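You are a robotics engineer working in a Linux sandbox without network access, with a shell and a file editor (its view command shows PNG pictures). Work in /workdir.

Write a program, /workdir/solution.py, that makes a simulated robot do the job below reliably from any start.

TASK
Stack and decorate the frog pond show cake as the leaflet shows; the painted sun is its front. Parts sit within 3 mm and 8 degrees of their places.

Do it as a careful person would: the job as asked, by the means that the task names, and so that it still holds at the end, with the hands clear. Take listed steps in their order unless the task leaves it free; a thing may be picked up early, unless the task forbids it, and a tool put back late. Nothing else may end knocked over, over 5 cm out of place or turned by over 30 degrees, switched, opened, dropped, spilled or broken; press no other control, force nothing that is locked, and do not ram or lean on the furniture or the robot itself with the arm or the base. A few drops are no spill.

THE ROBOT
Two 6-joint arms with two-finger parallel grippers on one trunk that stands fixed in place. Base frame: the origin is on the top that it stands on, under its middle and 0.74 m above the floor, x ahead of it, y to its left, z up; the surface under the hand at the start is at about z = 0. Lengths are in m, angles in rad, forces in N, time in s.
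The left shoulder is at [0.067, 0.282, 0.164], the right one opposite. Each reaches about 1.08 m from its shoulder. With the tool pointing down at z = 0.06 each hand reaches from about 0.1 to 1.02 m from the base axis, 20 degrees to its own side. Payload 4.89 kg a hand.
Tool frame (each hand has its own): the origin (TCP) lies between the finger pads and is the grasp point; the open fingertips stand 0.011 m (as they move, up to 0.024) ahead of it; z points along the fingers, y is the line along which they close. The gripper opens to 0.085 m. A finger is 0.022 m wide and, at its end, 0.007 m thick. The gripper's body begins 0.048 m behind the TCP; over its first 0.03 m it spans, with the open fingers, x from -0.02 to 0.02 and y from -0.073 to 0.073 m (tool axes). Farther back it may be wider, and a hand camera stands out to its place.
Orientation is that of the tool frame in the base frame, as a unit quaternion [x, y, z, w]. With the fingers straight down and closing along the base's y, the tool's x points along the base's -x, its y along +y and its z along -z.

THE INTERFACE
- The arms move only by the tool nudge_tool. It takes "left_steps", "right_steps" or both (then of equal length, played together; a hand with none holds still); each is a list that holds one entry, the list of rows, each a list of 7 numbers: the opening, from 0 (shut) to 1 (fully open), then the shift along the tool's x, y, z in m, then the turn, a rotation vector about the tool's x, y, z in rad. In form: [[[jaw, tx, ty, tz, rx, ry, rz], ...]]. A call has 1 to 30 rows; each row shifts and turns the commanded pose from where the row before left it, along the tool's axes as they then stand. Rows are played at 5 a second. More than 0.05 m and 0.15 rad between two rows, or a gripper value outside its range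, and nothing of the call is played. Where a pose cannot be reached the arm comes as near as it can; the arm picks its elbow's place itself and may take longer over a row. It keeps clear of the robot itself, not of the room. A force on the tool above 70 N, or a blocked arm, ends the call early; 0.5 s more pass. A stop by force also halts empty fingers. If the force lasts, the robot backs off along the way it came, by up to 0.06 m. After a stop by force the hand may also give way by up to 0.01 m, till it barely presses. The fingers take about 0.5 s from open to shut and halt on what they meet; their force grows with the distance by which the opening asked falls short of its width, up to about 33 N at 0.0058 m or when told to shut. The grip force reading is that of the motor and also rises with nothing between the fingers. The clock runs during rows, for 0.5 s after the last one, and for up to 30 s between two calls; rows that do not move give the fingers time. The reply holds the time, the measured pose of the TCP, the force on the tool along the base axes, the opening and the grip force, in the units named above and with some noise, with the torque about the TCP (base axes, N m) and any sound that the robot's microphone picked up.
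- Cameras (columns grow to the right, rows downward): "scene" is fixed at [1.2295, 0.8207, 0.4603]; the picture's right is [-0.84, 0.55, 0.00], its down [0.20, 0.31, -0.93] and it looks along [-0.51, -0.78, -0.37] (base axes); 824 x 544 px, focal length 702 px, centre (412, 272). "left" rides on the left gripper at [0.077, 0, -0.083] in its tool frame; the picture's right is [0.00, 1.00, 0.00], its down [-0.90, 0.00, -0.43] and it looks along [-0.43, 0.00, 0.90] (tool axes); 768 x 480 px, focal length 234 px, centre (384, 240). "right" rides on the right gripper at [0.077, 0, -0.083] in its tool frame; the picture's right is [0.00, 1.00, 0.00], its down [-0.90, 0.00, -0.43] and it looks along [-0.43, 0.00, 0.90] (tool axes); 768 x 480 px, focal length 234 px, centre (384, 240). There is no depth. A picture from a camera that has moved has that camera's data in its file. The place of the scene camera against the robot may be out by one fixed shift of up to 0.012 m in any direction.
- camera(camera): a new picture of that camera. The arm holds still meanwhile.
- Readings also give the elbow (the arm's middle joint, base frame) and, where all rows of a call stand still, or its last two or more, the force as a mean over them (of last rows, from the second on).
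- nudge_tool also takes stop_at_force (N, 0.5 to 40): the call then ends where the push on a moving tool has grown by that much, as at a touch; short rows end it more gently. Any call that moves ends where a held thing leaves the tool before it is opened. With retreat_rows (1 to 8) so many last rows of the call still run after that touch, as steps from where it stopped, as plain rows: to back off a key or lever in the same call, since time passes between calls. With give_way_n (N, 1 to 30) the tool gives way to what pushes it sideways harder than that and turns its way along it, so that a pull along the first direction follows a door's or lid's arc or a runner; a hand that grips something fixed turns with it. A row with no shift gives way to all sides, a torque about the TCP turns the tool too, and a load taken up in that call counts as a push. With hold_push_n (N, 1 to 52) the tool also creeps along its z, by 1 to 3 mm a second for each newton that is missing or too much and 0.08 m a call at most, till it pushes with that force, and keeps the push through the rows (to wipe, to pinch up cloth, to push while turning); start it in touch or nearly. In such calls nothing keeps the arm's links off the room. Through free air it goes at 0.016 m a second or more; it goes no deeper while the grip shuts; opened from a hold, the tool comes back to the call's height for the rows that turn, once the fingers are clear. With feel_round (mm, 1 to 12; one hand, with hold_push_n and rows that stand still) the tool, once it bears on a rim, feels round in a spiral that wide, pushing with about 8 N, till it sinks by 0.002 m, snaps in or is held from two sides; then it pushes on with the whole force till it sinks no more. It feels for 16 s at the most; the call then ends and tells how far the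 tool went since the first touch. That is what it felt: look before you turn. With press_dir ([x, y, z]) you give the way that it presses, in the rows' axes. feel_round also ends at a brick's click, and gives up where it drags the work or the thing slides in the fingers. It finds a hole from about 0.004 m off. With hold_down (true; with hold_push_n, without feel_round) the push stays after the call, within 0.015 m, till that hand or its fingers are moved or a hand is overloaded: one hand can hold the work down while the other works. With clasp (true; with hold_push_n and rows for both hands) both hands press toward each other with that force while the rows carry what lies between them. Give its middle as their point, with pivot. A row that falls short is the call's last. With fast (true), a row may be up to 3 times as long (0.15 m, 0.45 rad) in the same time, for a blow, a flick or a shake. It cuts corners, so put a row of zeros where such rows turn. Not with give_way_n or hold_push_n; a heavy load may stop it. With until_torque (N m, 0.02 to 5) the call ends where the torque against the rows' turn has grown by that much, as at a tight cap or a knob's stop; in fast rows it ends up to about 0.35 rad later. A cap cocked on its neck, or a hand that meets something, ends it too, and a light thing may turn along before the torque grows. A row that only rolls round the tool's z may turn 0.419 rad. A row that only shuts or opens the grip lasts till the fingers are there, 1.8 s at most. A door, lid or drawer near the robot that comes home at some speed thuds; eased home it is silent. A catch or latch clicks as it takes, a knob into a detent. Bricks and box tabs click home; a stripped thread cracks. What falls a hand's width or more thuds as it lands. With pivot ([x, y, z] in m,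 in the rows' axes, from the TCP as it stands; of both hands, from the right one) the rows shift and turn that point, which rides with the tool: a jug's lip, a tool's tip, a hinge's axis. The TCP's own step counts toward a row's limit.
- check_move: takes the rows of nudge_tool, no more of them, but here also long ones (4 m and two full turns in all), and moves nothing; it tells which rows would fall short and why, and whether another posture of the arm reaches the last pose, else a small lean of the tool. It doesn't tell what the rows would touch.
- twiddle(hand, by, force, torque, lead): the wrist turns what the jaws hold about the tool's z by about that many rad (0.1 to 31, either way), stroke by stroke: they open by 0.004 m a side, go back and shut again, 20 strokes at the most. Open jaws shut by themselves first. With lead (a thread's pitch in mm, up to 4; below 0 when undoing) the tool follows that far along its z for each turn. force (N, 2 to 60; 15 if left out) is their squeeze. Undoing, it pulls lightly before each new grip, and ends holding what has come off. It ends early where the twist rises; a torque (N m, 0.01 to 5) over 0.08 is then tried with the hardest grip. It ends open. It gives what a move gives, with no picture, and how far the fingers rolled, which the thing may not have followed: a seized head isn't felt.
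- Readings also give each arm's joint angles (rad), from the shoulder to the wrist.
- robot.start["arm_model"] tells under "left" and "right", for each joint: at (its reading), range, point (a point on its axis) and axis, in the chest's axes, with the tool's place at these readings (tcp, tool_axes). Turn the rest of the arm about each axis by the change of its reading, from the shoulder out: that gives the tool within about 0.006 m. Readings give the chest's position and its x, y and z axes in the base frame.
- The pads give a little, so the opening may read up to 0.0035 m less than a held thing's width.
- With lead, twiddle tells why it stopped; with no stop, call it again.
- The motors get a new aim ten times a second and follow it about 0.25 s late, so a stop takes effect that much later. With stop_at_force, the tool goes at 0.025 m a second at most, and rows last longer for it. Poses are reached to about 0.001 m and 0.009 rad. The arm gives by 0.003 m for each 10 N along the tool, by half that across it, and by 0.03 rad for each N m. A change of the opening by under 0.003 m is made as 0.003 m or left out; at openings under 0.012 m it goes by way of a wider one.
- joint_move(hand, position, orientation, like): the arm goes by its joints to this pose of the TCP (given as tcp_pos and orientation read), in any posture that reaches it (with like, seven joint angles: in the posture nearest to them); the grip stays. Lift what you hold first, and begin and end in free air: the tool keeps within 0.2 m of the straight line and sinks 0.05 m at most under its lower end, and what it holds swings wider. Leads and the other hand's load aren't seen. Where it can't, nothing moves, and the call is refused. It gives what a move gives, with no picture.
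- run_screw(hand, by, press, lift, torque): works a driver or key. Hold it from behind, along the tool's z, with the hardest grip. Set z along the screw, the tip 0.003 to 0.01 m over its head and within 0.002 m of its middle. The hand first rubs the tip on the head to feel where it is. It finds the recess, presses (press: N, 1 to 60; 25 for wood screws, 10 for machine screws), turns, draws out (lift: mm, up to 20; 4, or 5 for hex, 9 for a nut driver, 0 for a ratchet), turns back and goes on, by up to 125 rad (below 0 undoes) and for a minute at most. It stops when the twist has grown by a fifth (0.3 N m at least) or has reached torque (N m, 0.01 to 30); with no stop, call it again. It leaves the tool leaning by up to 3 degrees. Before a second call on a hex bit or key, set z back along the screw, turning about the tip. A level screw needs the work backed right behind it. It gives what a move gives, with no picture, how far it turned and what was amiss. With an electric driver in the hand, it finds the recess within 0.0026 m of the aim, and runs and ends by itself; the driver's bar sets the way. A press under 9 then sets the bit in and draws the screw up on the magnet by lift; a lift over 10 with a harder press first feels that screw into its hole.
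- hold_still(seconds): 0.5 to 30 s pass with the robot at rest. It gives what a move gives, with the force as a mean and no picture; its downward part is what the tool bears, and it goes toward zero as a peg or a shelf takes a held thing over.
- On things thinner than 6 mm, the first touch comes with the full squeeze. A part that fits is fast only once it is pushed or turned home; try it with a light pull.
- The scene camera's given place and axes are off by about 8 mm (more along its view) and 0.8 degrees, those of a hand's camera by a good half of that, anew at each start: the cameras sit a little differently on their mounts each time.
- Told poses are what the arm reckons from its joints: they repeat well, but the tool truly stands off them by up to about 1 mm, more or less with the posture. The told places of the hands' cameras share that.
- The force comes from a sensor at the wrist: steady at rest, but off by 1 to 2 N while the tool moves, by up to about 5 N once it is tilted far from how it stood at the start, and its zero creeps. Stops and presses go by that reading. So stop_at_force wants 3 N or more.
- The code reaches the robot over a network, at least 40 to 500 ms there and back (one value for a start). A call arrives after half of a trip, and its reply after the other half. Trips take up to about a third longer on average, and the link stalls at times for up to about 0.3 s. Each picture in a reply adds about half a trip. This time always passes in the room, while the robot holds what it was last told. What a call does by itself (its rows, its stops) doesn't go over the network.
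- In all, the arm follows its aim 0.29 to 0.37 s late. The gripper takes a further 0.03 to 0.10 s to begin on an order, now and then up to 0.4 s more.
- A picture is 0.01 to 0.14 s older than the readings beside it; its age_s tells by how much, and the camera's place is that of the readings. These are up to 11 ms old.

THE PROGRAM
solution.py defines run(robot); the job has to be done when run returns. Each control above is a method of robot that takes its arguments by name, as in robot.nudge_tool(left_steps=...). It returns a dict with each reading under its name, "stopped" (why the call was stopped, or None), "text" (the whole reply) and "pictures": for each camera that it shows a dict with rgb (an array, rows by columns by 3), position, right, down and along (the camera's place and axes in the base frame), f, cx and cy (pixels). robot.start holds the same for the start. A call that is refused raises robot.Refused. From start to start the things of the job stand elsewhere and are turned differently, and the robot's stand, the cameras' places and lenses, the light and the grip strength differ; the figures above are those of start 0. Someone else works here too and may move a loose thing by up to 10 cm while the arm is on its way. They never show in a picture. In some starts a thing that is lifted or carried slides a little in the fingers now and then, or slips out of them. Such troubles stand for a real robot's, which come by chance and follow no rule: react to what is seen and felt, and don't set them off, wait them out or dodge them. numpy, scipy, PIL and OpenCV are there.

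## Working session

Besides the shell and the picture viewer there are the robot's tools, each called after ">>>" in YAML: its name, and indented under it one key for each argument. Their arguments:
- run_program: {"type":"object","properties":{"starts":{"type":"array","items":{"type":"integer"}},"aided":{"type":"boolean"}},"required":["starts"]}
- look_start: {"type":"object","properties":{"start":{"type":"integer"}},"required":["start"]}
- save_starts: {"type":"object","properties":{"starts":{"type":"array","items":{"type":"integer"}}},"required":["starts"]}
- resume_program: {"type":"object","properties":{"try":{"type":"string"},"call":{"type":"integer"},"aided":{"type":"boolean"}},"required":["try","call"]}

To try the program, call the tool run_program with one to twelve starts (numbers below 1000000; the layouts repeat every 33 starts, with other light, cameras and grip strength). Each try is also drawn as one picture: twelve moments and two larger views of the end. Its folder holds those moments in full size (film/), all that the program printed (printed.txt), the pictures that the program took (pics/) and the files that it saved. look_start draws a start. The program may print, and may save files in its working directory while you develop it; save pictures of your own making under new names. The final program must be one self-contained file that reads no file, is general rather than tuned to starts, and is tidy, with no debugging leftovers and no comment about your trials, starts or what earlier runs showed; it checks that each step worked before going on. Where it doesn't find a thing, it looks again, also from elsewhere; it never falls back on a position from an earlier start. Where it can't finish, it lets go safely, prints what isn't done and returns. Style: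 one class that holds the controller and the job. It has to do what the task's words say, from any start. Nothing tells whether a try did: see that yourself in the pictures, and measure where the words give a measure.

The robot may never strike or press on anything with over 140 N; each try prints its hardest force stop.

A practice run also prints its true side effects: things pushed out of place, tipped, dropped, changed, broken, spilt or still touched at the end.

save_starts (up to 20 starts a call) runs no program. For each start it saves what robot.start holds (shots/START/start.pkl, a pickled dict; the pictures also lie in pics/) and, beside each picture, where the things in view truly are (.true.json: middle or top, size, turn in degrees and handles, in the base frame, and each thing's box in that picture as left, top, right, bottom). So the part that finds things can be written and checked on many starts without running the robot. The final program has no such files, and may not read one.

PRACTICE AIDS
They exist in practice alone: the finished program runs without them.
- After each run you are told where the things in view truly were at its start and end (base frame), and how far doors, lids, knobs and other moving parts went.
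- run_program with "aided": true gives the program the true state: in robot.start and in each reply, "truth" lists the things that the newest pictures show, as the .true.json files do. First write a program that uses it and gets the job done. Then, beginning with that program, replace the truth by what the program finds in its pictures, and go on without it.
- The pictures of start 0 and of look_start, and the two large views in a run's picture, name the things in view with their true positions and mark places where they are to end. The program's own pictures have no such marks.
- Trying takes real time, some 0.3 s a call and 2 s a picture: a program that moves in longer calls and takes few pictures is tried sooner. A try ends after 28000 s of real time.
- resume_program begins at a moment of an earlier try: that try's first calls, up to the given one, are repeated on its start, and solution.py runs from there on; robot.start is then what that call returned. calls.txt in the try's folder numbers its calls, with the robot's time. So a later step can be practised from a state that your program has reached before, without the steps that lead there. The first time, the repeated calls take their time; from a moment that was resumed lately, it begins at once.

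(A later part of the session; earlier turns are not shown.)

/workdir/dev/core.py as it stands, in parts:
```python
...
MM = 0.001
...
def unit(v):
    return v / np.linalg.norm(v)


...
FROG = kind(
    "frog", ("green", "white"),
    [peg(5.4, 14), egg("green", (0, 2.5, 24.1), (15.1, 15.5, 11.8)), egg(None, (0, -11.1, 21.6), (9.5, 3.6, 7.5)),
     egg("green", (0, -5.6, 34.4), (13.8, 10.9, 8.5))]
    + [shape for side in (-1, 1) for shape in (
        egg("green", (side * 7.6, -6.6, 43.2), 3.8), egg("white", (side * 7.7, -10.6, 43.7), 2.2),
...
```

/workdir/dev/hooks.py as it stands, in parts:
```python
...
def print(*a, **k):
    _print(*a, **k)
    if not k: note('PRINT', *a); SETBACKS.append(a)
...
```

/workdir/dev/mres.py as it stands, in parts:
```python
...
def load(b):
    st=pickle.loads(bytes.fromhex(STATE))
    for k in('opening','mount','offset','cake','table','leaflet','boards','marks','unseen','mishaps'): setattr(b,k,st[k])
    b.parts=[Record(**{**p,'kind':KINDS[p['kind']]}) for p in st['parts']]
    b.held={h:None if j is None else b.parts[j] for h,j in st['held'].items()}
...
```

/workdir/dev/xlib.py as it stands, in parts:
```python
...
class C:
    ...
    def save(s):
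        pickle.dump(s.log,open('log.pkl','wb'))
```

View /workdir/runs/033_start148/film.png

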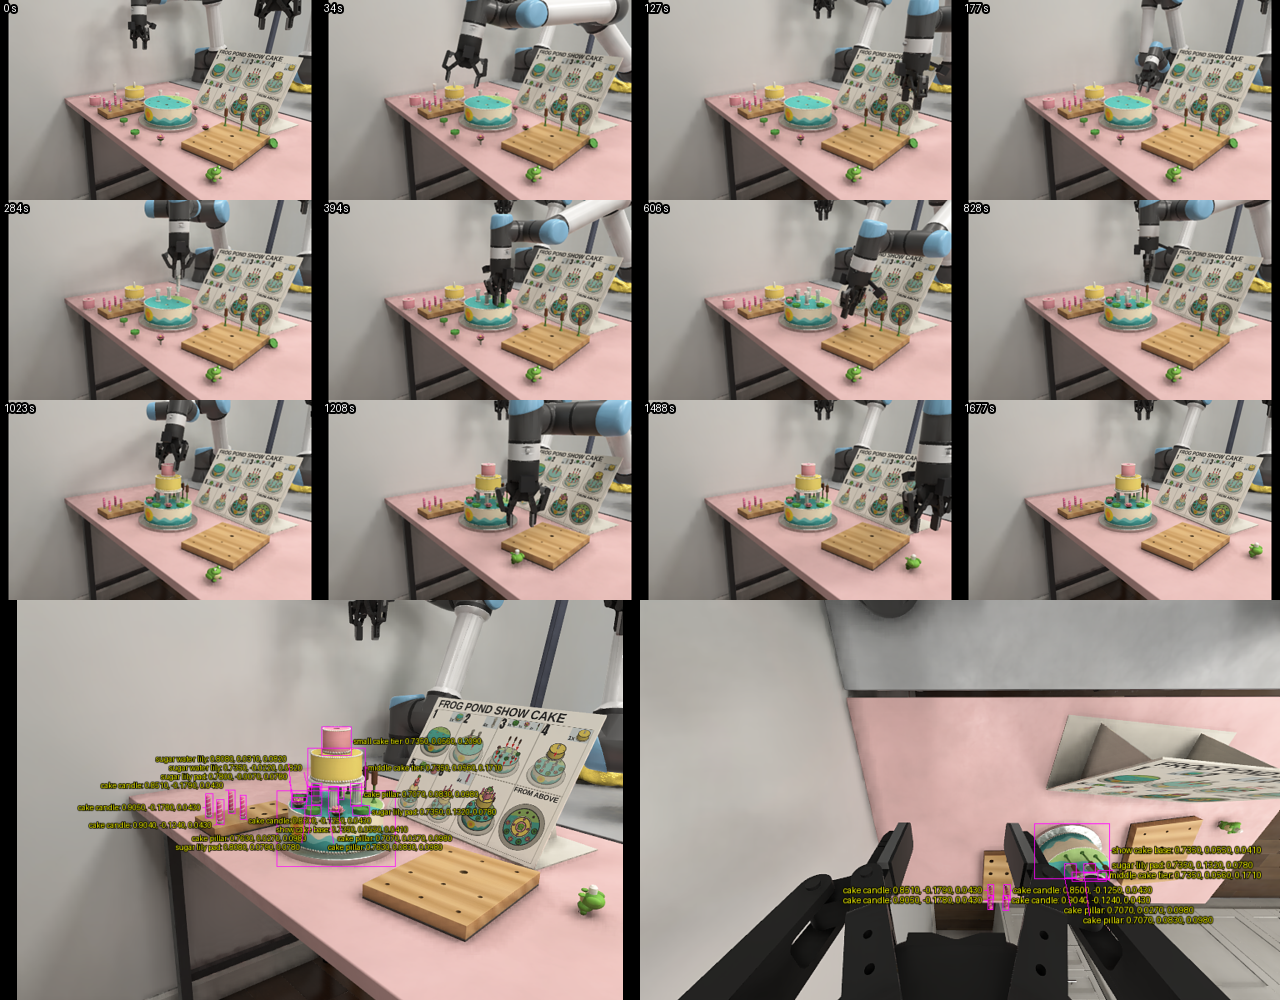

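```bash
cd /workdir/dev; cat lg.py; cat d10.py; python - <<'E'
import glob,json,numpy as np,cv2
from PIL import Image
fs=sorted(glob.glob('/workdir/runs/033_start148/pics/*_left.png'))
fs=[f for f in fs if int(f.split('/')[-1][:3])>=539]
ims=[]
for f in fs:
    im=np.array(Image.open(f).convert('RGB')); j=json.load(open(f[:-4]+'.json'))
    s=cv2.resize(im,(240,150),interpolation=cv2.INTER_AREA); cv2.putText(s,f.split('/')[-1][:3],(3,14),0,0.5,(0,0,255),2); ims.append(s)
while len(ims)%8: ims.append(ims[0]*0)
Image.fromarray(np.vstack([np.hstack(ims[i:i+8]) for i in range(0,len(ims),8)])).save('/workdir/v/a.png')
print(j)
E
```

```text
from core import *
import core,pickle,glob,json,os,sys,time
from PIL import Image
from vu import sheet
np.set_printoptions(precision=4,suppress=True,linewidth=200)
KINDS={k.name:k for k,_ in STOCK}
class Fake:
    def __init__(s,st,pic): s.start=st['reading'];s.pic=pic
    def camera(s,camera): return {'pictures':{camera:s.pic}}
class Run:
    def __init__(s,name):
        s.dir=sorted(glob.glob(f'/workdir/runs/{name}'))[-1];s.L=pickle.load(open(s.dir+'/log.pkl','rb'))
        s.files=sorted((f for f in glob.glob(s.dir+'/pics/*.png') if not os.path.basename(f).startswith('000_')),key=lambda f:int(os.path.basename(f).split('_')[0]))
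    def builder(s,i=-1,pic=None):
        st=pickle.loads(pickle.dumps(s.L[i]['state']));b=CakeBuilder(Fake(st,pic))
        for k in('opening','mount','offset','cake','table','leaflet','boards','marks','unseen','mishaps'):
            if k in st: setattr(b,k,st[k])
        if isinstance(b.leaflet,np.ndarray): b.leaflet=Record(frame=b.leaflet,doubt=0.002)
        b.parts=[Record(**{**p,'kind':KINDS[p['kind']]}) for p in st['parts']]
        if b.leaflet and not hasattr(b.leaflet,"home"): b.leaflet.home=b.leaflet.frame
        b.held={h:None if j is None else b.parts[j] for h,j in st['held'].items()}
        return b
    def rgb(s,i): return np.array(Image.open(s.files[i]).convert('RGB'))
    def view(s,i):
        e=s.L[i];pic=dict(e['pic'],rgb=s.rgb(i));b=s.builder(i,pic);f=s.L[-1]['state'];b.mount,b.offset=f['mount'],f['offset']
        v=b.look(e['hand']) if e['hand']!='scene' else view_of(pic);v.rgb=pic['rgb'];v.hand=e['hand']
        if e['hand']!='scene': v.tool=b.tool(e['hand'])
        return v
def outline(v,parts=(),bodies=(),k=2):
    im=cv2.resize(v.rgb,None,fx=k,fy=k,interpolation=cv2.INTER_CUBIC)
    def poly(P,c):
        if ((P-v.frame[:3,3])@v.frame[:3,2]).min()<0.02: return
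        px=(project(v,P)+.5)*k-.5;cv2.polylines(im,[cv2.convexHull((np.clip(px,-3000,3000)*8).astype(np.int32))],True,c,1,cv2.LINE_AA,3)
    for p in parts:
        for sh in p.kind.shapes: poly(carry(p.frame,sh[0]),(0,0,255))
    for b in bodies:
        h=b.half;poly(carry(b.frame,np.vstack([ring(h[0],-h[1]),ring(h[0],h[1])]) if len(h)==2 else h*(2*np.indices((2,2,2)).reshape(3,-1).T-1)),(255,0,0))
    return im
def crop(v,pt,size=0.05,parts=(),px=300):
    c=project(v,pt);r=size*v.f/np.linalg.norm(pt-v.frame[:3,3]);k=px/(2*r)
    w=Record(frame=v.frame,f=v.f*k,centre=(v.centre-c)*k+px/2)
    w.rgb=cv2.warpAffine(v.rgb,np.array([[k,0,px/2-k*c[0]],[0,k,px/2-k*c[1]]]),(px,px),flags=cv2.INTER_CUBIC)
    return outline(w,parts,k=1)
def deg(f): return round(np.degrees(angle_between(Z,f[:3,2])),1)
def tri(obs):
    A=np.zeros((3,3));b=np.zeros(3)
    for v,px in obs:
        d=sight(v,np.array(px,float));M=np.eye(3)-np.outer(d,d);A+=M;b+=M@v.frame[:3,3]
    return np.linalg.solve(A,b)
def panel(v,p,bodies,floor=-1,px=192):
    m=carry(p.frame,p.kind.middle);w=window_on(v,m,p.kind.radius+8*MM,p.kind.colours,bodies)
    warp=lens(v)@v.frame[:3,:3].T@w.frame[:3,:3]@np.linalg.inv(lens(w))
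    rgb=cv2.warpPerspective(v.rgb,warp,(192,192),flags=cv2.INTER_CUBIC|cv2.WARP_INVERSE_MAP);rgb=(255*(rgb/255.)**0.7).astype(np.uint8)
    def c(a): a=np.dstack([a,np.zeros((WINDOW,WINDOW,3))])[...,:3];return cv2.resize((a*200).astype(np.uint8)+(50*(1-w.counts.min(2)))[...,None].astype(np.uint8),(192,192),interpolation=cv2.INTER_LINEAR)
    return cv2.resize(np.vstack([rgb,c(w.seen),c(drawn(w,p.kind,p.frame,floor))]),(px,3*px))
def truth(start):
    T=[]
    for f in glob.glob(f'/workdir/shots/{start%33}/pics/*.true.json'):
        for t in json.load(open(f))['things']:
            if not any(t['name']==u['name'] and t['centre']==u['centre'] for u in T): T.append(t)
    return T
def picks(r):
    """(pic index of last pick view, hand, kind) from the notes"""
    import re
    return [(int(m[1]),m[2],m[3].strip()) for m in re.finditer(r'PICK \S+ pic(\d+) (\w+) ([a-z ]+)\[',open(r.dir+'/notes.txt').read())]
from lg import *
r=Run(sys.argv[1]);ims=[]
for a in sys.argv[2:]:
    i=int(a);v=r.view(i);b=r.builder(i);h=v.hand;p=b.held[h]
    if p:
        p.frame=v.tool@p.in_hand; q=r.builder(i+1).held[h]
        pt=carry(p.frame,p.kind.middle);print(i,'in_hand',p.in_hand[:3,3],round(180-deg(p.in_hand)),'tool',v.tool[:3,3],v.tool[:3,2], 'gap',b.gap(h))
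    else:
        q=r.builder(i+1).held[h]
        b2=r.builder(i+1); p=min(b.parts,key=lambda p:np.linalg.norm(p.frame[:3,3]-q.frame[:3,3])) if q else min(b.parts,key=lambda p:np.linalg.norm(p.frame[:2,3]-v.tool[:2,3]));p=q or p
        pt=carry(p.frame,p.kind.middle)
    ims.append(np.vstack([crop(v,pt,0.045,[],260),crop(v,pt,0.045,[p],260)]))
Image.fromarray(np.hstack(ims)).save('/workdir/v/a.png')
{'position': [0.6545, 0.4399, 0.164], 'right': [-0.8684, -0.4957, 0.0076], 'down': [-0.4441, 0.7849, 0.4321], 'along': [-0.2202, 0.3718, -0.9018], 'f': 234.1, 'cx': 384.0, 'cy': 240.0, 'age_s': 0.033}
```

View /workdir/v/a.png

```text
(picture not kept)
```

```bash
cd /workdir/dev; cat src/50_parts.py
```

```text
# ---------------------------------------------------------------- finding parts

WINDOW, FINE = 64, 3


def lens(view):
    return np.array([[view.f, 0, view.centre[0]], [0, view.f, view.centre[1]], [0, 0, 1]])


def telling(view, shape, step, colours, bodies, middle=None):
    """Per colour, the pixels (every `step`th) where known solids neither show it nor hide `middle`."""
    origin = view.frame[:3, 3]
    rows, columns = np.mgrid[step // 2:shape[0]:step, step // 2:shape[1]:step]
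    rays = np.column_stack([columns.ravel(), rows.ravel(), np.ones(rows.size)])
    rays = rays @ (view.frame[:3, :3] @ np.linalg.inv(lens(view))).T
    rays /= np.linalg.norm(rays, axis=1, keepdims=True)
    depth = np.full(len(rays), np.inf)
    tells = np.tile([colour in ("green", "magenta", "crimson", "rose") for colour in colours], (len(rays), 1))
    for body in bodies:
        way = body.frame[:3, 3] - origin
        near = np.flatnonzero(way @ way - (rays @ way) ** 2 < (body.reach + 0.004) ** 2)
        if not len(near):
            continue
        distance = entry(body, origin, rays[near], 2 * MM)
        first = distance < depth[near]
        hides = middle is not None and np.diff(
            distance_to(body, np.array([middle, middle + MM * unit(origin - middle)])))[0] < 0
        depth[near[first]] = distance[first]
        tells[near[first]] = [not hides and colour not in body.colours for colour in colours]
    return tells.reshape(*rows.shape, len(colours))


def shrunk(image):
    return cv2.resize(image, (WINDOW, WINDOW), interpolation=cv2.INTER_AREA).reshape(WINDOW, WINDOW, -1)


def window_on(view, middle, radius, colours, bodies):
    """A close-up from a view round a point: its camera, its colour mattes and where they count."""
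    size, way = WINDOW * FINE, middle - view.frame[:3, 3]
    window = Record(frame=pose(view.frame[:3, 3], swing(view.frame[:3, 2], way) @ view.frame[:3, :3]),
                    f=size / 2 * np.linalg.norm(way) / radius, centre=np.full(2, (size - 1) / 2),
                    colours=colours)
    warp = lens(view) @ view.frame[:3, :3].T @ window.frame[:3, :3] @ np.linalg.inv(lens(window))
    colour, free, unclipped = (
        cv2.warpPerspective(image, warp, (size, size), flags=cv2.INTER_LINEAR | cv2.WARP_INVERSE_MAP)
        for image in (view.colour, view.free, view.unclipped))
    window.seen = shrunk(np.dstack([matte(colour, name) for name in colours]))
    sound = shrunk(np.dstack([free & unclipped if name in ("white", "rose", "magenta") else free for name in colours]))
    window.counts = (telling(window, (size, size), FINE, colours, bodies, middle) & (sound > 0)).astype(np.float32)
    return window


def windows_on(views, middle, radius, colours, bodies, most=4):
    """Close-ups round a point from the nearest views that show it."""
    views = [view for view in views if shows(view, middle, reach=radius / 3)]
    views.sort(key=lambda view: np.linalg.norm(view.frame[:3, 3] - middle))
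    return [window_on(view, middle, radius + 8 * MM, colours, bodies) for view in views[:most]]


def drawn(window, part_kind, frame, floor):
    """The mattes that a part would show in a window; what lies below `floor` is hidden."""
    image = np.zeros((WINDOW * FINE, WINDOW * FINE, len(window.colours)), np.uint8)
    points = carry(frame, part_kind.points)
    points[:, 2] = np.maximum(points[:, 2], floor)
    pixels = project(window, points)
    distances = np.linalg.norm(carry(frame, part_kind.middles) - window.frame[:3, 3], axis=1)
    for index in np.argsort(-distances):
        _, colour, share = part_kind.shapes[index]
        paint(image, pixels[part_kind.spans[index]], [255 * share * (name == colour) for name in window.colours])
    return shrunk(image) * np.float32(1 / 255)


def likeness(windows, part_kind, frame, floor=-1.0):
    """How well a part explains the windows (0 to 1), and how many views' worth of it can be judged."""
    common = either = judged = 0.0
    for window in windows:
        model = drawn(window, part_kind, frame, floor)
        near = cv2.dilate(model.max(2), np.ones((9, 9)))[..., None] > 0.3
        common += (np.minimum(model, window.seen) * window.counts).sum()
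        either += (np.maximum(model, window.seen * near) * window.counts).sum()
        judged += (model * window.counts).sum() / max(model.sum(), 1)
    return common / max(either, 1), judged


def freedom(shifts=(), turns=()):
    """Ways for a part to move, as rows of shift and turn; each is given as (direction, leeway)."""
    return np.array([np.append(axis * leeway, (0, 0, 0)) for axis, leeway in shifts]
                    + [np.append((0, 0, 0), axis * leeway) for axis, leeway in turns])


def fit_part(windows, part_kind, frame, ways, floor=-1.0, blurs=(3, 3, 2, 2, 1.2, 1.2, 1.2), pivot=None):
    """Move a part's frame in the given ways until its drawing matches the windows."""
    pivot = carry(frame, part_kind.middle) if pivot is None else pivot
    probes = 0.6 * MM / (np.linalg.norm(ways[:, :3], axis=1)
                         + np.linalg.norm(ways[:, 3:], axis=1) * part_kind.radius / 2)

    def moved(amounts):
        change = amounts @ ways
        return pose(pivot + change[:3], turn(change[3:])) @ pose(-pivot) @ frame

    def misfit(amounts, blur):
        trial = moved(amounts)
        return np.concatenate([
            cv2.GaussianBlur((drawn(window, part_kind, trial, floor) - window.seen) * window.counts,
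                             (0, 0), blur).ravel() for window in windows])

    amounts = np.zeros(len(ways))
    for blur in blurs:
        here = misfit(amounts, blur)
        slopes = np.array([(misfit(amounts + step, blur) - misfit(amounts - step, blur)) / (2 * step.sum())
                           for step in np.diag(probes)])
        curvature = slopes @ slopes.T + np.eye(len(ways))
        step = np.linalg.solve(curvature, -slopes @ here - amounts)
        step /= max(1, np.abs(step / probes).max() / (4 * blur))
        amounts = min((amounts + step * size for size in (0.4, 1, 2)),
                      key=lambda trial: (misfit(trial, blur) ** 2).sum() + trial @ trial)
    return moved(amounts)


def any_way(part_kind, frame, shift=0.02, rise=0.02, tilt=0.5):
    first, second, axis = frame[:3, :3].T
    turns = [(Z, 0.5), (unit(np.cross(axis, Z)), tilt)] if abs(axis[2]) < 0.9 else [(first, tilt), (second, tilt)]
    return freedom([(X, shift), (Y, shift), (Z, rise)], turns + [(axis, 0.5)] * (not part_kind.round))


def lowest(part_kind, frame):
    """The height at which a part touches what it rests on."""
    points = part_kind.balls[:, :3] if abs(frame[2, 2]) > 0.9 or abs(frame[2, 2]) < 0.1 else part_kind.points
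    return carry(frame, points)[:, 2].min()


def attitudes(part_kind):
    """The ways in which a part may have come to rest."""
    spins = [np.eye(3)] if part_kind.round else [turn(Z * spin) for spin in np.arange(8) * np.pi / 4]
    return spins + [turn(Z * yaw) @ turn(Y * np.radians(tilt)) @ spin for tilt in part_kind.lying
                    for yaw in np.arange(1 if tilt == 180 else 8) * np.pi / 4 for spin in spins]


def recognise(views, point, kinds, bodies, ground, again=True):
    """The kind and frame of the part that best explains the views round a point, and how well."""
    colours = tuple(dict.fromkeys(colour for part_kind in kinds for colour in part_kind.colours))
    witnesses = windows_on(views, point, max(part_kind.radius for part_kind in kinds) * 1.2, colours, bodies, 6)
    windows = witnesses[:3]
    if not windows:
        return None
    floor, ray = ground(point), unit(point - windows[0].frame[:3, 3])
    results = []
    for part_kind in kinds:
        def resting(rotation, depth=0.0):
            frame = pose(point - part_kind.seen_at * rotation[:, 2], rotation)
            return shifted(frame, ray * (floor - depth - lowest(part_kind, frame)) / min(ray[2], -0.4))

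        guesses = [resting(rotation) for rotation in attitudes(part_kind)]
        guesses += [resting(guess[:3, :3], part_kind.peg) for guess in guesses if floor > 0.02 and guess[2, 2] > 0.99]
        guesses.sort(key=lambda guess: -likeness(windows, part_kind, guess, floor)[0] - 0.3 * (abs(guess[2, 2]) > 0.99))
        for guess in guesses[:6 if part_kind.round else 16]:
            ways = any_way(part_kind, guess, rise=0.002, tilt=0.1)
            frame = fit_part(windows, part_kind, guess, ways, floor, (3, 3, 2, 1.2))
            score, judged = likeness(witnesses, part_kind, frame, floor)
            score = score * min(judged / 0.6, 1) + min(part_kind.doubt / 2, 0.1) * (frame[2, 2] > 0.98)
            results.append(Record(kind=part_kind, frame=frame, score=score))
    best = max(results, key=lambda result: result.score)
    centre = carry(best.frame, Z * best.kind.seen_at)
    if again and best.score > 0.3 and (abs(ground(centre) - floor) > 0.004 or np.linalg.norm(centre - point) > 0.012):
        return recognise(views, centre, kinds, bodies, ground, again=False)
    return best


def blobs(views, colour, bodies):
    """Points where a colour shows that known solids do not explain, the surest first."""
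    masks = []
    for view in views:
        tells = telling(view, view.free.shape, 3, (colour, "table"), bodies).all(2).astype(np.uint8)
        tells = cv2.erode(cv2.resize(tells, view.free.shape[::-1], interpolation=cv2.INTER_NEAREST), np.ones((3, 3)))
        masks.append(((tells & view.free) > 0, opened(matte(view.colour, colour) * view.unclipped > 0.5, 3)))
    heights = np.arange(0.004, 0.1, 0.003)
    found = []
    for view, (tells, shown) in zip(views, masks):
        _, _, stats, centres = cv2.connectedComponentsWithStats((tells & shown).astype(np.uint8))
        for area, centre in zip(stats[1:, 4], centres[1:]):
            ray = sight(view, centre)
            if ray[2] > -0.35:
                continue
            origin = view.frame[:3, 3]
            reach = min(origin[2] / -ray[2], *(entry(body, origin, ray[None], 0)[0] for body in bodies))
            distances = reach + heights / ray[2]
            size = area * (distances[5] / view.f) ** 2 * (ray @ view.frame[:3, 2]) ** 3
            if size < 50 * MM ** 2:
                continue
            points = origin + np.outer(distances, ray)
            votes = -0.6 * heights - 2.0 * np.abs(heights - 0.025)
            for other, (other_tells, other_shown) in zip(views, masks):
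                if other is not view:
                    pixels = project(other, points)[:, ::-1].T
                    counts, agrees = (ndimage.map_coordinates(mask.view(np.uint8), pixels, order=0)
                                      for mask in (other_tells, other_shown))
                    votes = votes + counts * (1.5 * agrees - 0.5)
            votes = ndimage.gaussian_filter1d(votes, 1.5, mode="nearest")
            found.append((votes.max() + size / 0.0005, points[votes.argmax()]))
    return [point for weight, point in sorted(found, key=lambda item: -item[0]) if weight > -0.2]
```

```bash
cd /workdir/dev; cat src/*.py > core.py; sed -n '/^def view_of/,/^def /p' core.py | head -40; sed -n '/    def look(self/,/    def /p' core.py; cat > fr.py <<'E'
from lg import *
def raw(run,n,hand):
    f=f'/workdir/runs/{run}/pics/{n:03d}_{hand}'; j=json.load(open(f+'.json')); j['rgb']=np.array(Image.open(f+'.png').convert('RGB')); return j
if __name__=='__main__':
    from scipy.spatial import ConvexHull
    P=FROG.points; H=ConvexHull(P)
    # centre of mass by voxels
    g=np.mgrid[-20:20:1.,-22:22:1.,0:50:1.].reshape(3,-1).T*MM; inside=np.zeros(len(g),bool)
    from scipy.spatial import Delaunay
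    for sh in FROG.shapes: inside|=Delaunay(sh[0]).find_simplex(g)>=0
    c=g[inside].mean(0); print('com',c*1e3)
    # potential over directions
    dirs=Rotation.random(20000,random_state=0).apply(Z)
    def h(d): return ((P-c)@d.T).max(0)
    for step in np.geomspace(0.03,0.002,300):
        sup=P[((P-c)@dirs.T).argmax(0)]-c; gr=sup-(sup*dirs).sum(1,keepdims=True)*dirs
        dirs=dirs-step*gr/np.maximum(np.linalg.norm(gr,axis=1,keepdims=True),1e-3); dirs/=np.linalg.norm(dirs,axis=1,keepdims=True)
        if len(dirs)>3000: dirs=dirs[:3000]
    left=dirs
    while len(left)>10:
        k=(left@left.T>0.99).sum(1).argmax(); m=left@left[k]>0.98; d=unit(left[m].mean(0))
        print('down',d.round(2),'tilt',round(np.degrees(np.arccos(-d[2]))),'azim',round(np.degrees(np.arctan2(d[1],d[0]))),'share',round(m.sum()/30),'h',(h(d[None])*1e3).round(1)); left=left[~m]
E
python fr.py
```

```text
def view_of(picture):
    """A picture with its camera, and its colours taken against the table's."""
    left, _, right = np.linalg.svd(np.column_stack([picture[axis] for axis in ("right", "down", "along")]))
    frame = pose(picture["position"], left @ right)
    tint, colour = tint_of(picture["rgb"]), chroma_of(picture["rgb"])
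    clipped = picture["rgb"][..., 0] >= 252
    bleached = clipped & (colour[..., 0] > 0.02)
    colour[..., :2] -= tint[:2]
    colour[..., 2] /= tint[2]
    return Record(told=frame, frame=frame, f=picture["f"], centre=np.array([picture["cx"], picture["cy"]]) - 0.5,
                  colour=colour, free=np.ones(colour.shape[:2], np.uint8),
                  unclipped=(~clipped).astype(np.uint8), bleached=bleached)


def unbleached(view):
    def look(self, hand):
        """A new view from a hand's camera, with the gripper masked out."""
        view = view_of(self.robot.camera(camera=hand)["pictures"][hand])
        view.told = shifted(view.told, self.offset[hand])
        view.frame = view.told @ self.mount[hand]
        for block in gripper_blocks(self.gap(hand))[:9]:
            paint(view.free, project(view, carry(self.tool(hand), block_points(block, False))), 0)
        view.free = cv2.erode(view.free, np.ones((5, 5)))
        return view

    # ------------------------------------------------------------ the model of the table

    def barriers(self):
com [ 0.     -0.2221 25.0273]
down [ 0.   -1.   -0.01] tilt 90 azim -90 share 14 h [15.8]
down [ 0.    0.83 -0.56] tilt 56 azim 90 share 10 h [16.8]
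down [-0.04  0.63  0.78] tilt 141 azim 94 share 12 h [14.1]
down [-0.95 -0.28  0.12] tilt 97 azim -164 share 9 h [15.7]
down [ 0.96 -0.25  0.13] tilt 98 azim -15 share 9 h [15.8]
down [-0.   -0.76 -0.65] tilt 50 azim -90 share 6 h [18.5]
down [ 0.77 -0.09 -0.64] tilt 51 azim -7 share 6 h [18.4]
down [-0.77 -0.09 -0.64] tilt 51 azim -173 share 5 h [18.4]
down [0.29 0.64 0.71] tilt 135 azim 66 share 4 h [14.7]
down [-0.64  0.54  0.54] tilt 123 azim 140 share 4 h [15.]
down [0.92 0.18 0.35] tilt 110 azim 11 share 4 h [15.9]
down [0.64 0.54 0.54] tilt 123 azim 40 share 4 h [15.]
down [-0.93  0.16  0.34] tilt 110 azim 170 share 3 h [15.9]
down [-0.3   0.64  0.7 ] tilt 135 azim 115 share 3 h [14.7]
down [-0.98 -0.1   0.19] tilt 101 azim -174 share 2 h [15.8]
down [-0.27  0.96  0.  ] tilt 90 azim 106 share 1 h [17.8]
down [-0.  1.  0.] tilt 90 azim 90 share 1 h [17.5]
down [0.27 0.96 0.  ] tilt 90 azim 74 share 1 h [17.8]
down [-0.53  0.48 -0.7 ] tilt 46 azim 138 share 1 h [19.9]
down [ 0.53  0.48 -0.7 ] tilt 46 azim 42 share 1 h [19.9]
down [-0.24 -0.97  0.09] tilt 95 azim -104 share 0 h [17.]
down [-0.  0. -1.] tilt 0 azim 98 share 0 h [25.]
down [ 0.34 -0.93  0.12] tilt 97 azim -70 share 0 h [17.2]
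```

```bash
cd /workdir/runs; grep -v -E "nudge_tool$|camera$" 033_start146/calls.txt | head; grep -v -E "nudge_tool$|camera$" 033_start161/calls.txt | head; grep -v -E "nudge_tool$|camera$" 033_start148/calls.txt | head;  sed -n '/the model of the table/,/getting to know/p' ../dev/core.py
```

```text
    # ------------------------------------------------------------ the model of the table

    def barriers(self):
        """The wall at the table's right end, the laden side table at its near left corner, and the leaflet."""
        if self.leaflet is None:
            return []
        foot, width, height = self.leaflet.frame, LEAFLET_SIZE[0] / 2 + self.leaflet.doubt, LEAFLET_SIZE[1] / 2
        return [solid(self.table.frame @ pose((-self.table.half[0] - 0.1, 0, 0.5)), (0.1, 1.2, 1.0), ALL_COLOURS),
                solid(self.table.frame @ pose((*self.table.half + (0.16, 0.3), 0)), (0.3, 0.3, 0.125), ALL_COLOURS),
                solid(sheet_of(foot) @ pose(Z * height), (0.004, width, height), ALL_COLOURS),
                solid(foot @ pose((-0.098, 0, 0)), (0.098, width, 0.004), ALL_COLOURS),
                solid(foot @ pose((-0.135, 0, 0.03)), (0.045, 0.135, 0.03), ALL_COLOURS)]

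    def supports(self):
        """The table, the cake and the boards, each with the colours it may be mistaken for."""
        if self.leaflet is None:
            return []

        def slab(frame, half, top, thickness, colours=(), at=(0, 0)):
            return solid(frame @ pose((*at, top - thickness / 2)), (*half, thickness / 2), colours)

        cake = self.cake.frame
        bodies = [slab(self.table.frame, self.table.half - 0.014, 0, 0.1),
                  slab(cake, [DRUM_RADIUS], 0.01 - CAKE_TOP, 0.01, ("white", "teal")),
                  slab(cake, [CAKE_RADIUS + 0.002], -0.0004, CAKE_TOP, ALL_COLOURS),
                  slab(cake, [CAKE_RADIUS - 0.008], -0.0002, 0.02, ("teal",))]
        bodies += [slab(cake, [radius], 0, 0.02, ("green", "yellow", "teal"), (x, y)) for x, y, _, radius in BANK]
        for board in self.boards:
            bodies += [slab(board.frame, board.half, -0.0002, board.frame[2, 3], ("brown", "yellow")),
                       slab(board.frame, np.subtract(board.half, 0.004), 0, 0.02, ("yellow",))]
        return bodies

    def bodies(self, *without):
        """All solids but those of the parts named and of the parts in hand."""
        left_out = [id(part) for part in (*without, *self.held.values())]
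        return self.barriers() + self.supports() + [
            body for part in self.parts if id(part) not in left_out for body in hull_of(part.kind, part.frame)]

    def ground(self, point):
        """The height of the table, board, drum, cake or stacked tier under a point."""
        bodies = self.supports() + [body for part in self.parts if part.placed and not part.kind.bore
                                    for body in hull_of(part.kind, part.frame)]
        start = point + Z * 0.02
        return max(0.0, start[2] - min(entry(body, start, -Z[None], 0)[0] for body in bodies))

    def ground_of(self, part):
        return self.ground(carry(part.frame, Z * part.kind.seen_at))

    def hand_balls(self, opening, part_kind=None, in_hand=None):
        balls = gripper_balls(round(opening / MM))
        return np.vstack([balls, balls_at(in_hand, part_kind.balls)]) if part_kind else balls

    def present_balls(self, hand):
        """The gripper as it is, with what it holds, in the tool's frame."""
        part = self.held[hand]
        return self.hand_balls(self.gap(hand), *((part.kind, part.in_hand) if part else ()))

    def crowding(self, hand, tools, balls, solids, least=0.7 * MM):
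        """A cost for how near the hand and arm come to solids in some poses; infinite if too near."""
        cost = 0.0
        for tool in tools:
            joints = joints_for(hand, tool)
            if joints is None:
                return np.inf
            near_hand = (clearances(balls_at(tool, balls), solids, least + 0.011) - least) / 0.011
            if near_hand.min() < 0:
                return np.inf
            shunned = sum(3 * np.exp(-((joints[:len(bad)] - bad) ** 2).sum() / 0.06) for bad in self.mishaps[hand])
            near_arm = (clearances(arm_at(hand, joints)[1], solids, 0.05) - 0.005) / 0.045
            if near_arm.min() < 0.07 * min(shunned, 3):
                return np.inf
            cramped = sum(((1 - near) ** 2).sum() + 22 * max(0.14 - near.min(), 0) for near in (near_hand, near_arm))
            cost = max(cost, strain(hand, joints) + cramped + shunned)
        return cost

    def shun(self, hand, tool, count=6):
        """Note a mishap: postures whose first few joints stand as in this one become dearer and need more room."""
        joints = joints_for(hand, tool, slack=True)
        self.mishaps[hand] += [joints[:count]] if joints is not None else []

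    # ------------------------------------------------------------ moving

    def play(self, hand, poses, still=2, **options):
        """Move the tool through poses, slowly with a load, then stand for some rows; returns why it stopped, if so."""
        poses, pace = list(poses), (0.0225, 0.0675) if self.held[hand] else ()
        while True:
            here, rows = self.tool(hand), []
            while poses and len(rows) < 30 - still:
                steps = line(here, poses[0], *pace) or [here]
                change, here = inverse(here) @ steps[0], steps[0]
                rows.append([*change[:3, 3], *turn_of(change[:3, :3])])
                if len(steps) == 1:
                    poses.pop(0)
            rows += [[0] * 6] * (0 if poses else still)
            jaw = min(self.opening[hand] / OPEN, 1)
            try:
                self.reading = self.robot.nudge_tool(
                    **{hand + "_steps": [[[float(value) for value in (jaw, *row)] for row in rows]]}, **options)
            except self.robot.Refused as refusal:
                raise Setback(f"a move was refused: {refusal}") from refusal
            if self.reading["stopped"] or not poses:
                return self.reading["stopped"]

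    def move(self, hand, poses, **options):
        """Like play, where nothing is to be touched."""
        stopped = self.play(hand, poses, **options)
        if stopped:
            self.shun(hand, self.tool(hand))
            raise Setback(f"the {hand} hand was stopped: {stopped}")

    def shift(self, hand, way, step=0.012, **options):
        self.move(hand, line(self.tool(hand), shifted(self.tool(hand), way), step), **options)

    def settle(self, hand, goal, tolerance=0.25 * MM, **options):
        """Go straight to a pose near by, and take out what is left of the error."""
        for _ in range(3):
            error = inverse(self.tool(hand)) @ goal
            if np.linalg.norm(error[:3, 3]) < tolerance and np.linalg.norm(turn_of(error[:3, :3])) < 25 * tolerance:
                break
            self.move(hand, line(self.tool(hand), goal, 0.015), **options)

    def set_opening(self, hand, opening):
        self.opening[hand] = opening
        self.move(hand, [], still=4)

    def room_for(self, hand):
        """A function from an arm's posture to its tool's pose and the room round its hand and round its arm."""
        other = OTHER[hand]
        solids = packed(self.bodies() + arm_solids(other, joints_for(other, self.tool(other), slack=True)))
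        balls = self.present_balls(hand)

        def room(joints):
            tool, arm = arm_at(hand, joints)
            return tool, np.array([clearances(balls_at(tool, balls), solids, 0.03).min(),
                                   clearances(arm, solids, 0.03).min()])

        return room

    def route(self, hand, origin, goal, margins):
        """The lowest way between two poses that keeps one of some margins, as a list of poses; or None."""
        start, end, room = joints_for(hand, origin, slack=True), joints_for(hand, goal), self.room_for(hand)
        if start is None or end is None:
            return None
        ends = [room(start), room(end)]
        short = np.linalg.norm((ends[0][0] - ends[1][0])[:2, 3]) < 0.1
        for wanted in margins:
            for height in (0.0, 0.1, 0.16, 0.21, 0.26, 0.32, 0.38, 0.45)[2 * (not short):]:
                way = []
                for joints in joint_path([start, raised(hand, start, height), raised(hand, end, height), end]):
                    tool, free = room(joints)
                    needed = np.min([wanted] + [
                        had + 0.15 * np.linalg.norm((tool - at)[:3, 3]) for at, had in ends], axis=0)
                    if (free < needed - MM).any() or not within_limits(joints, slack=True):
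                        break
                    way.append(tool)
                else:
                    return thinned(ends[0][0], way[:-1] + [goal])
        return None

    def exits(self, hand, tool):
        """A pose, and some in more open air that a clear straight way joins to it."""
        yield tool
        room, back, start = self.room_for(hand), -tool[:3, 2], joints_for(hand, tool, slack=True)
        needed = np.minimum(room(start)[1] - MM, (0.004, NARROW[1]))
        for distance, forward in ((0.1, 0), (0.1, 0.35), (0.05, 0.1), (0.18, 0)):
            rotation = turn(forward * level(start[0] - np.pi / 2)) @ tool[:3, :3]
            for way in (Z, back, back + Z, *(2 * Z + side for side in (X, -X, Y, -Y))):
                end = pose(tool[:3, 3] + unit(way) * distance, rotation)
                postures = (joints_for(hand, step) for step in line(tool, end, 0.008))
                if all(joints is not None and (room(joints)[1] >= needed).all() for joints in postures):
                    yield end
                    break

    def way_to(self, hand, goal):
        """Poses that lead clear to a goal, by stops in the open where there is no direct route; or None."""
        here = self.tool(hand)
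        if joints_for(hand, goal) is None or joints_for(hand, here, slack=True) is None:
            return None
        for margins, by in product(([WIDE, NARROW], [TIGHT]), ([], [self.parking(hand)])):
            for stops in ([out, *by, into] for out in self.exits(hand, here) for into in self.exits(hand, goal)):
                legs = [self.route(hand, *leg, margins) for leg in zip(stops, stops[1:])]
                if all(legs):
                    return line(here, stops[0], 0.02) + sum(legs, []) + line(stops[-1], goal, 0.02)
        self.shun(hand, goal, 2)
        return None

    def follow(self, hand, goal):
        way = self.way_to(hand, goal)
        if way is None:
            raise Setback(f"the {hand} hand has no clear way")
        self.move(hand, way)
        if np.linalg.norm((self.tool(hand) - goal)[:3, 3]) > 0.01:
            raise Setback(f"the {hand} hand fell short")

    def travel(self, hand, goal):
        """Go to a pose by a clear way, with the other arm out of it."""
        other = OTHER[hand]
        if np.linalg.norm((self.tool(other) - self.parking(other))[:3, 3]) > 0.03:
            self.follow(other, self.parking(other))
        self.follow(hand, goal)

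    @staticmethod
    def parking(hand):
        return pose((0.4, 0.42, 0.42) if hand == "left" else (0.37, -0.28, 0.42), pointing_down(0))

    def vantage(self, hand, point, yaws=(0, 0.5, -0.5), tilt=np.zeros(3), distance=0.2, unlike=np.zeros(3)):
        """A clear pose from which a hand's camera sees a point, with its y axis unlike a given one; or None."""
        balls, solids = self.present_balls(hand), packed(self.bodies())
        bearing = np.arctan2(point[1] - HANDS[hand] * 0.28, point[0])
        ray = SIGHT_PAST_LOAD if self.held[hand] else BEST_SIGHT
        for extra in (0, 0.04, 0.08, 0.14):
            for forward in (0, 0.25, 0.5):
                for yaw in yaws:
                    rotation = turn(tilt - forward * level(bearing + np.pi / 2)) @ pointing_down(bearing + yaw)
                    tool = pose(point - rotation @ (CAMERA_IN_TOOL + (distance + extra) * ray), rotation)
                    if (tool[2, 3] > 0.125 and rotation[:, 1] @ unlike < 0.85
                            and self.crowding(hand, [tool], balls, solids, 0.02) < 1.2):
                        return tool
        return None

    def look_at(self, hand, point, **options):
        """A list with a view of a point; empty if the hand can not get one."""
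        tool = self.vantage(hand, np.asarray(point, float), **options)
        if tool is None:
            return []
        self.travel(hand, tool)
        return [self.look(hand)]

    # ------------------------------------------------------------ getting to know the table
```

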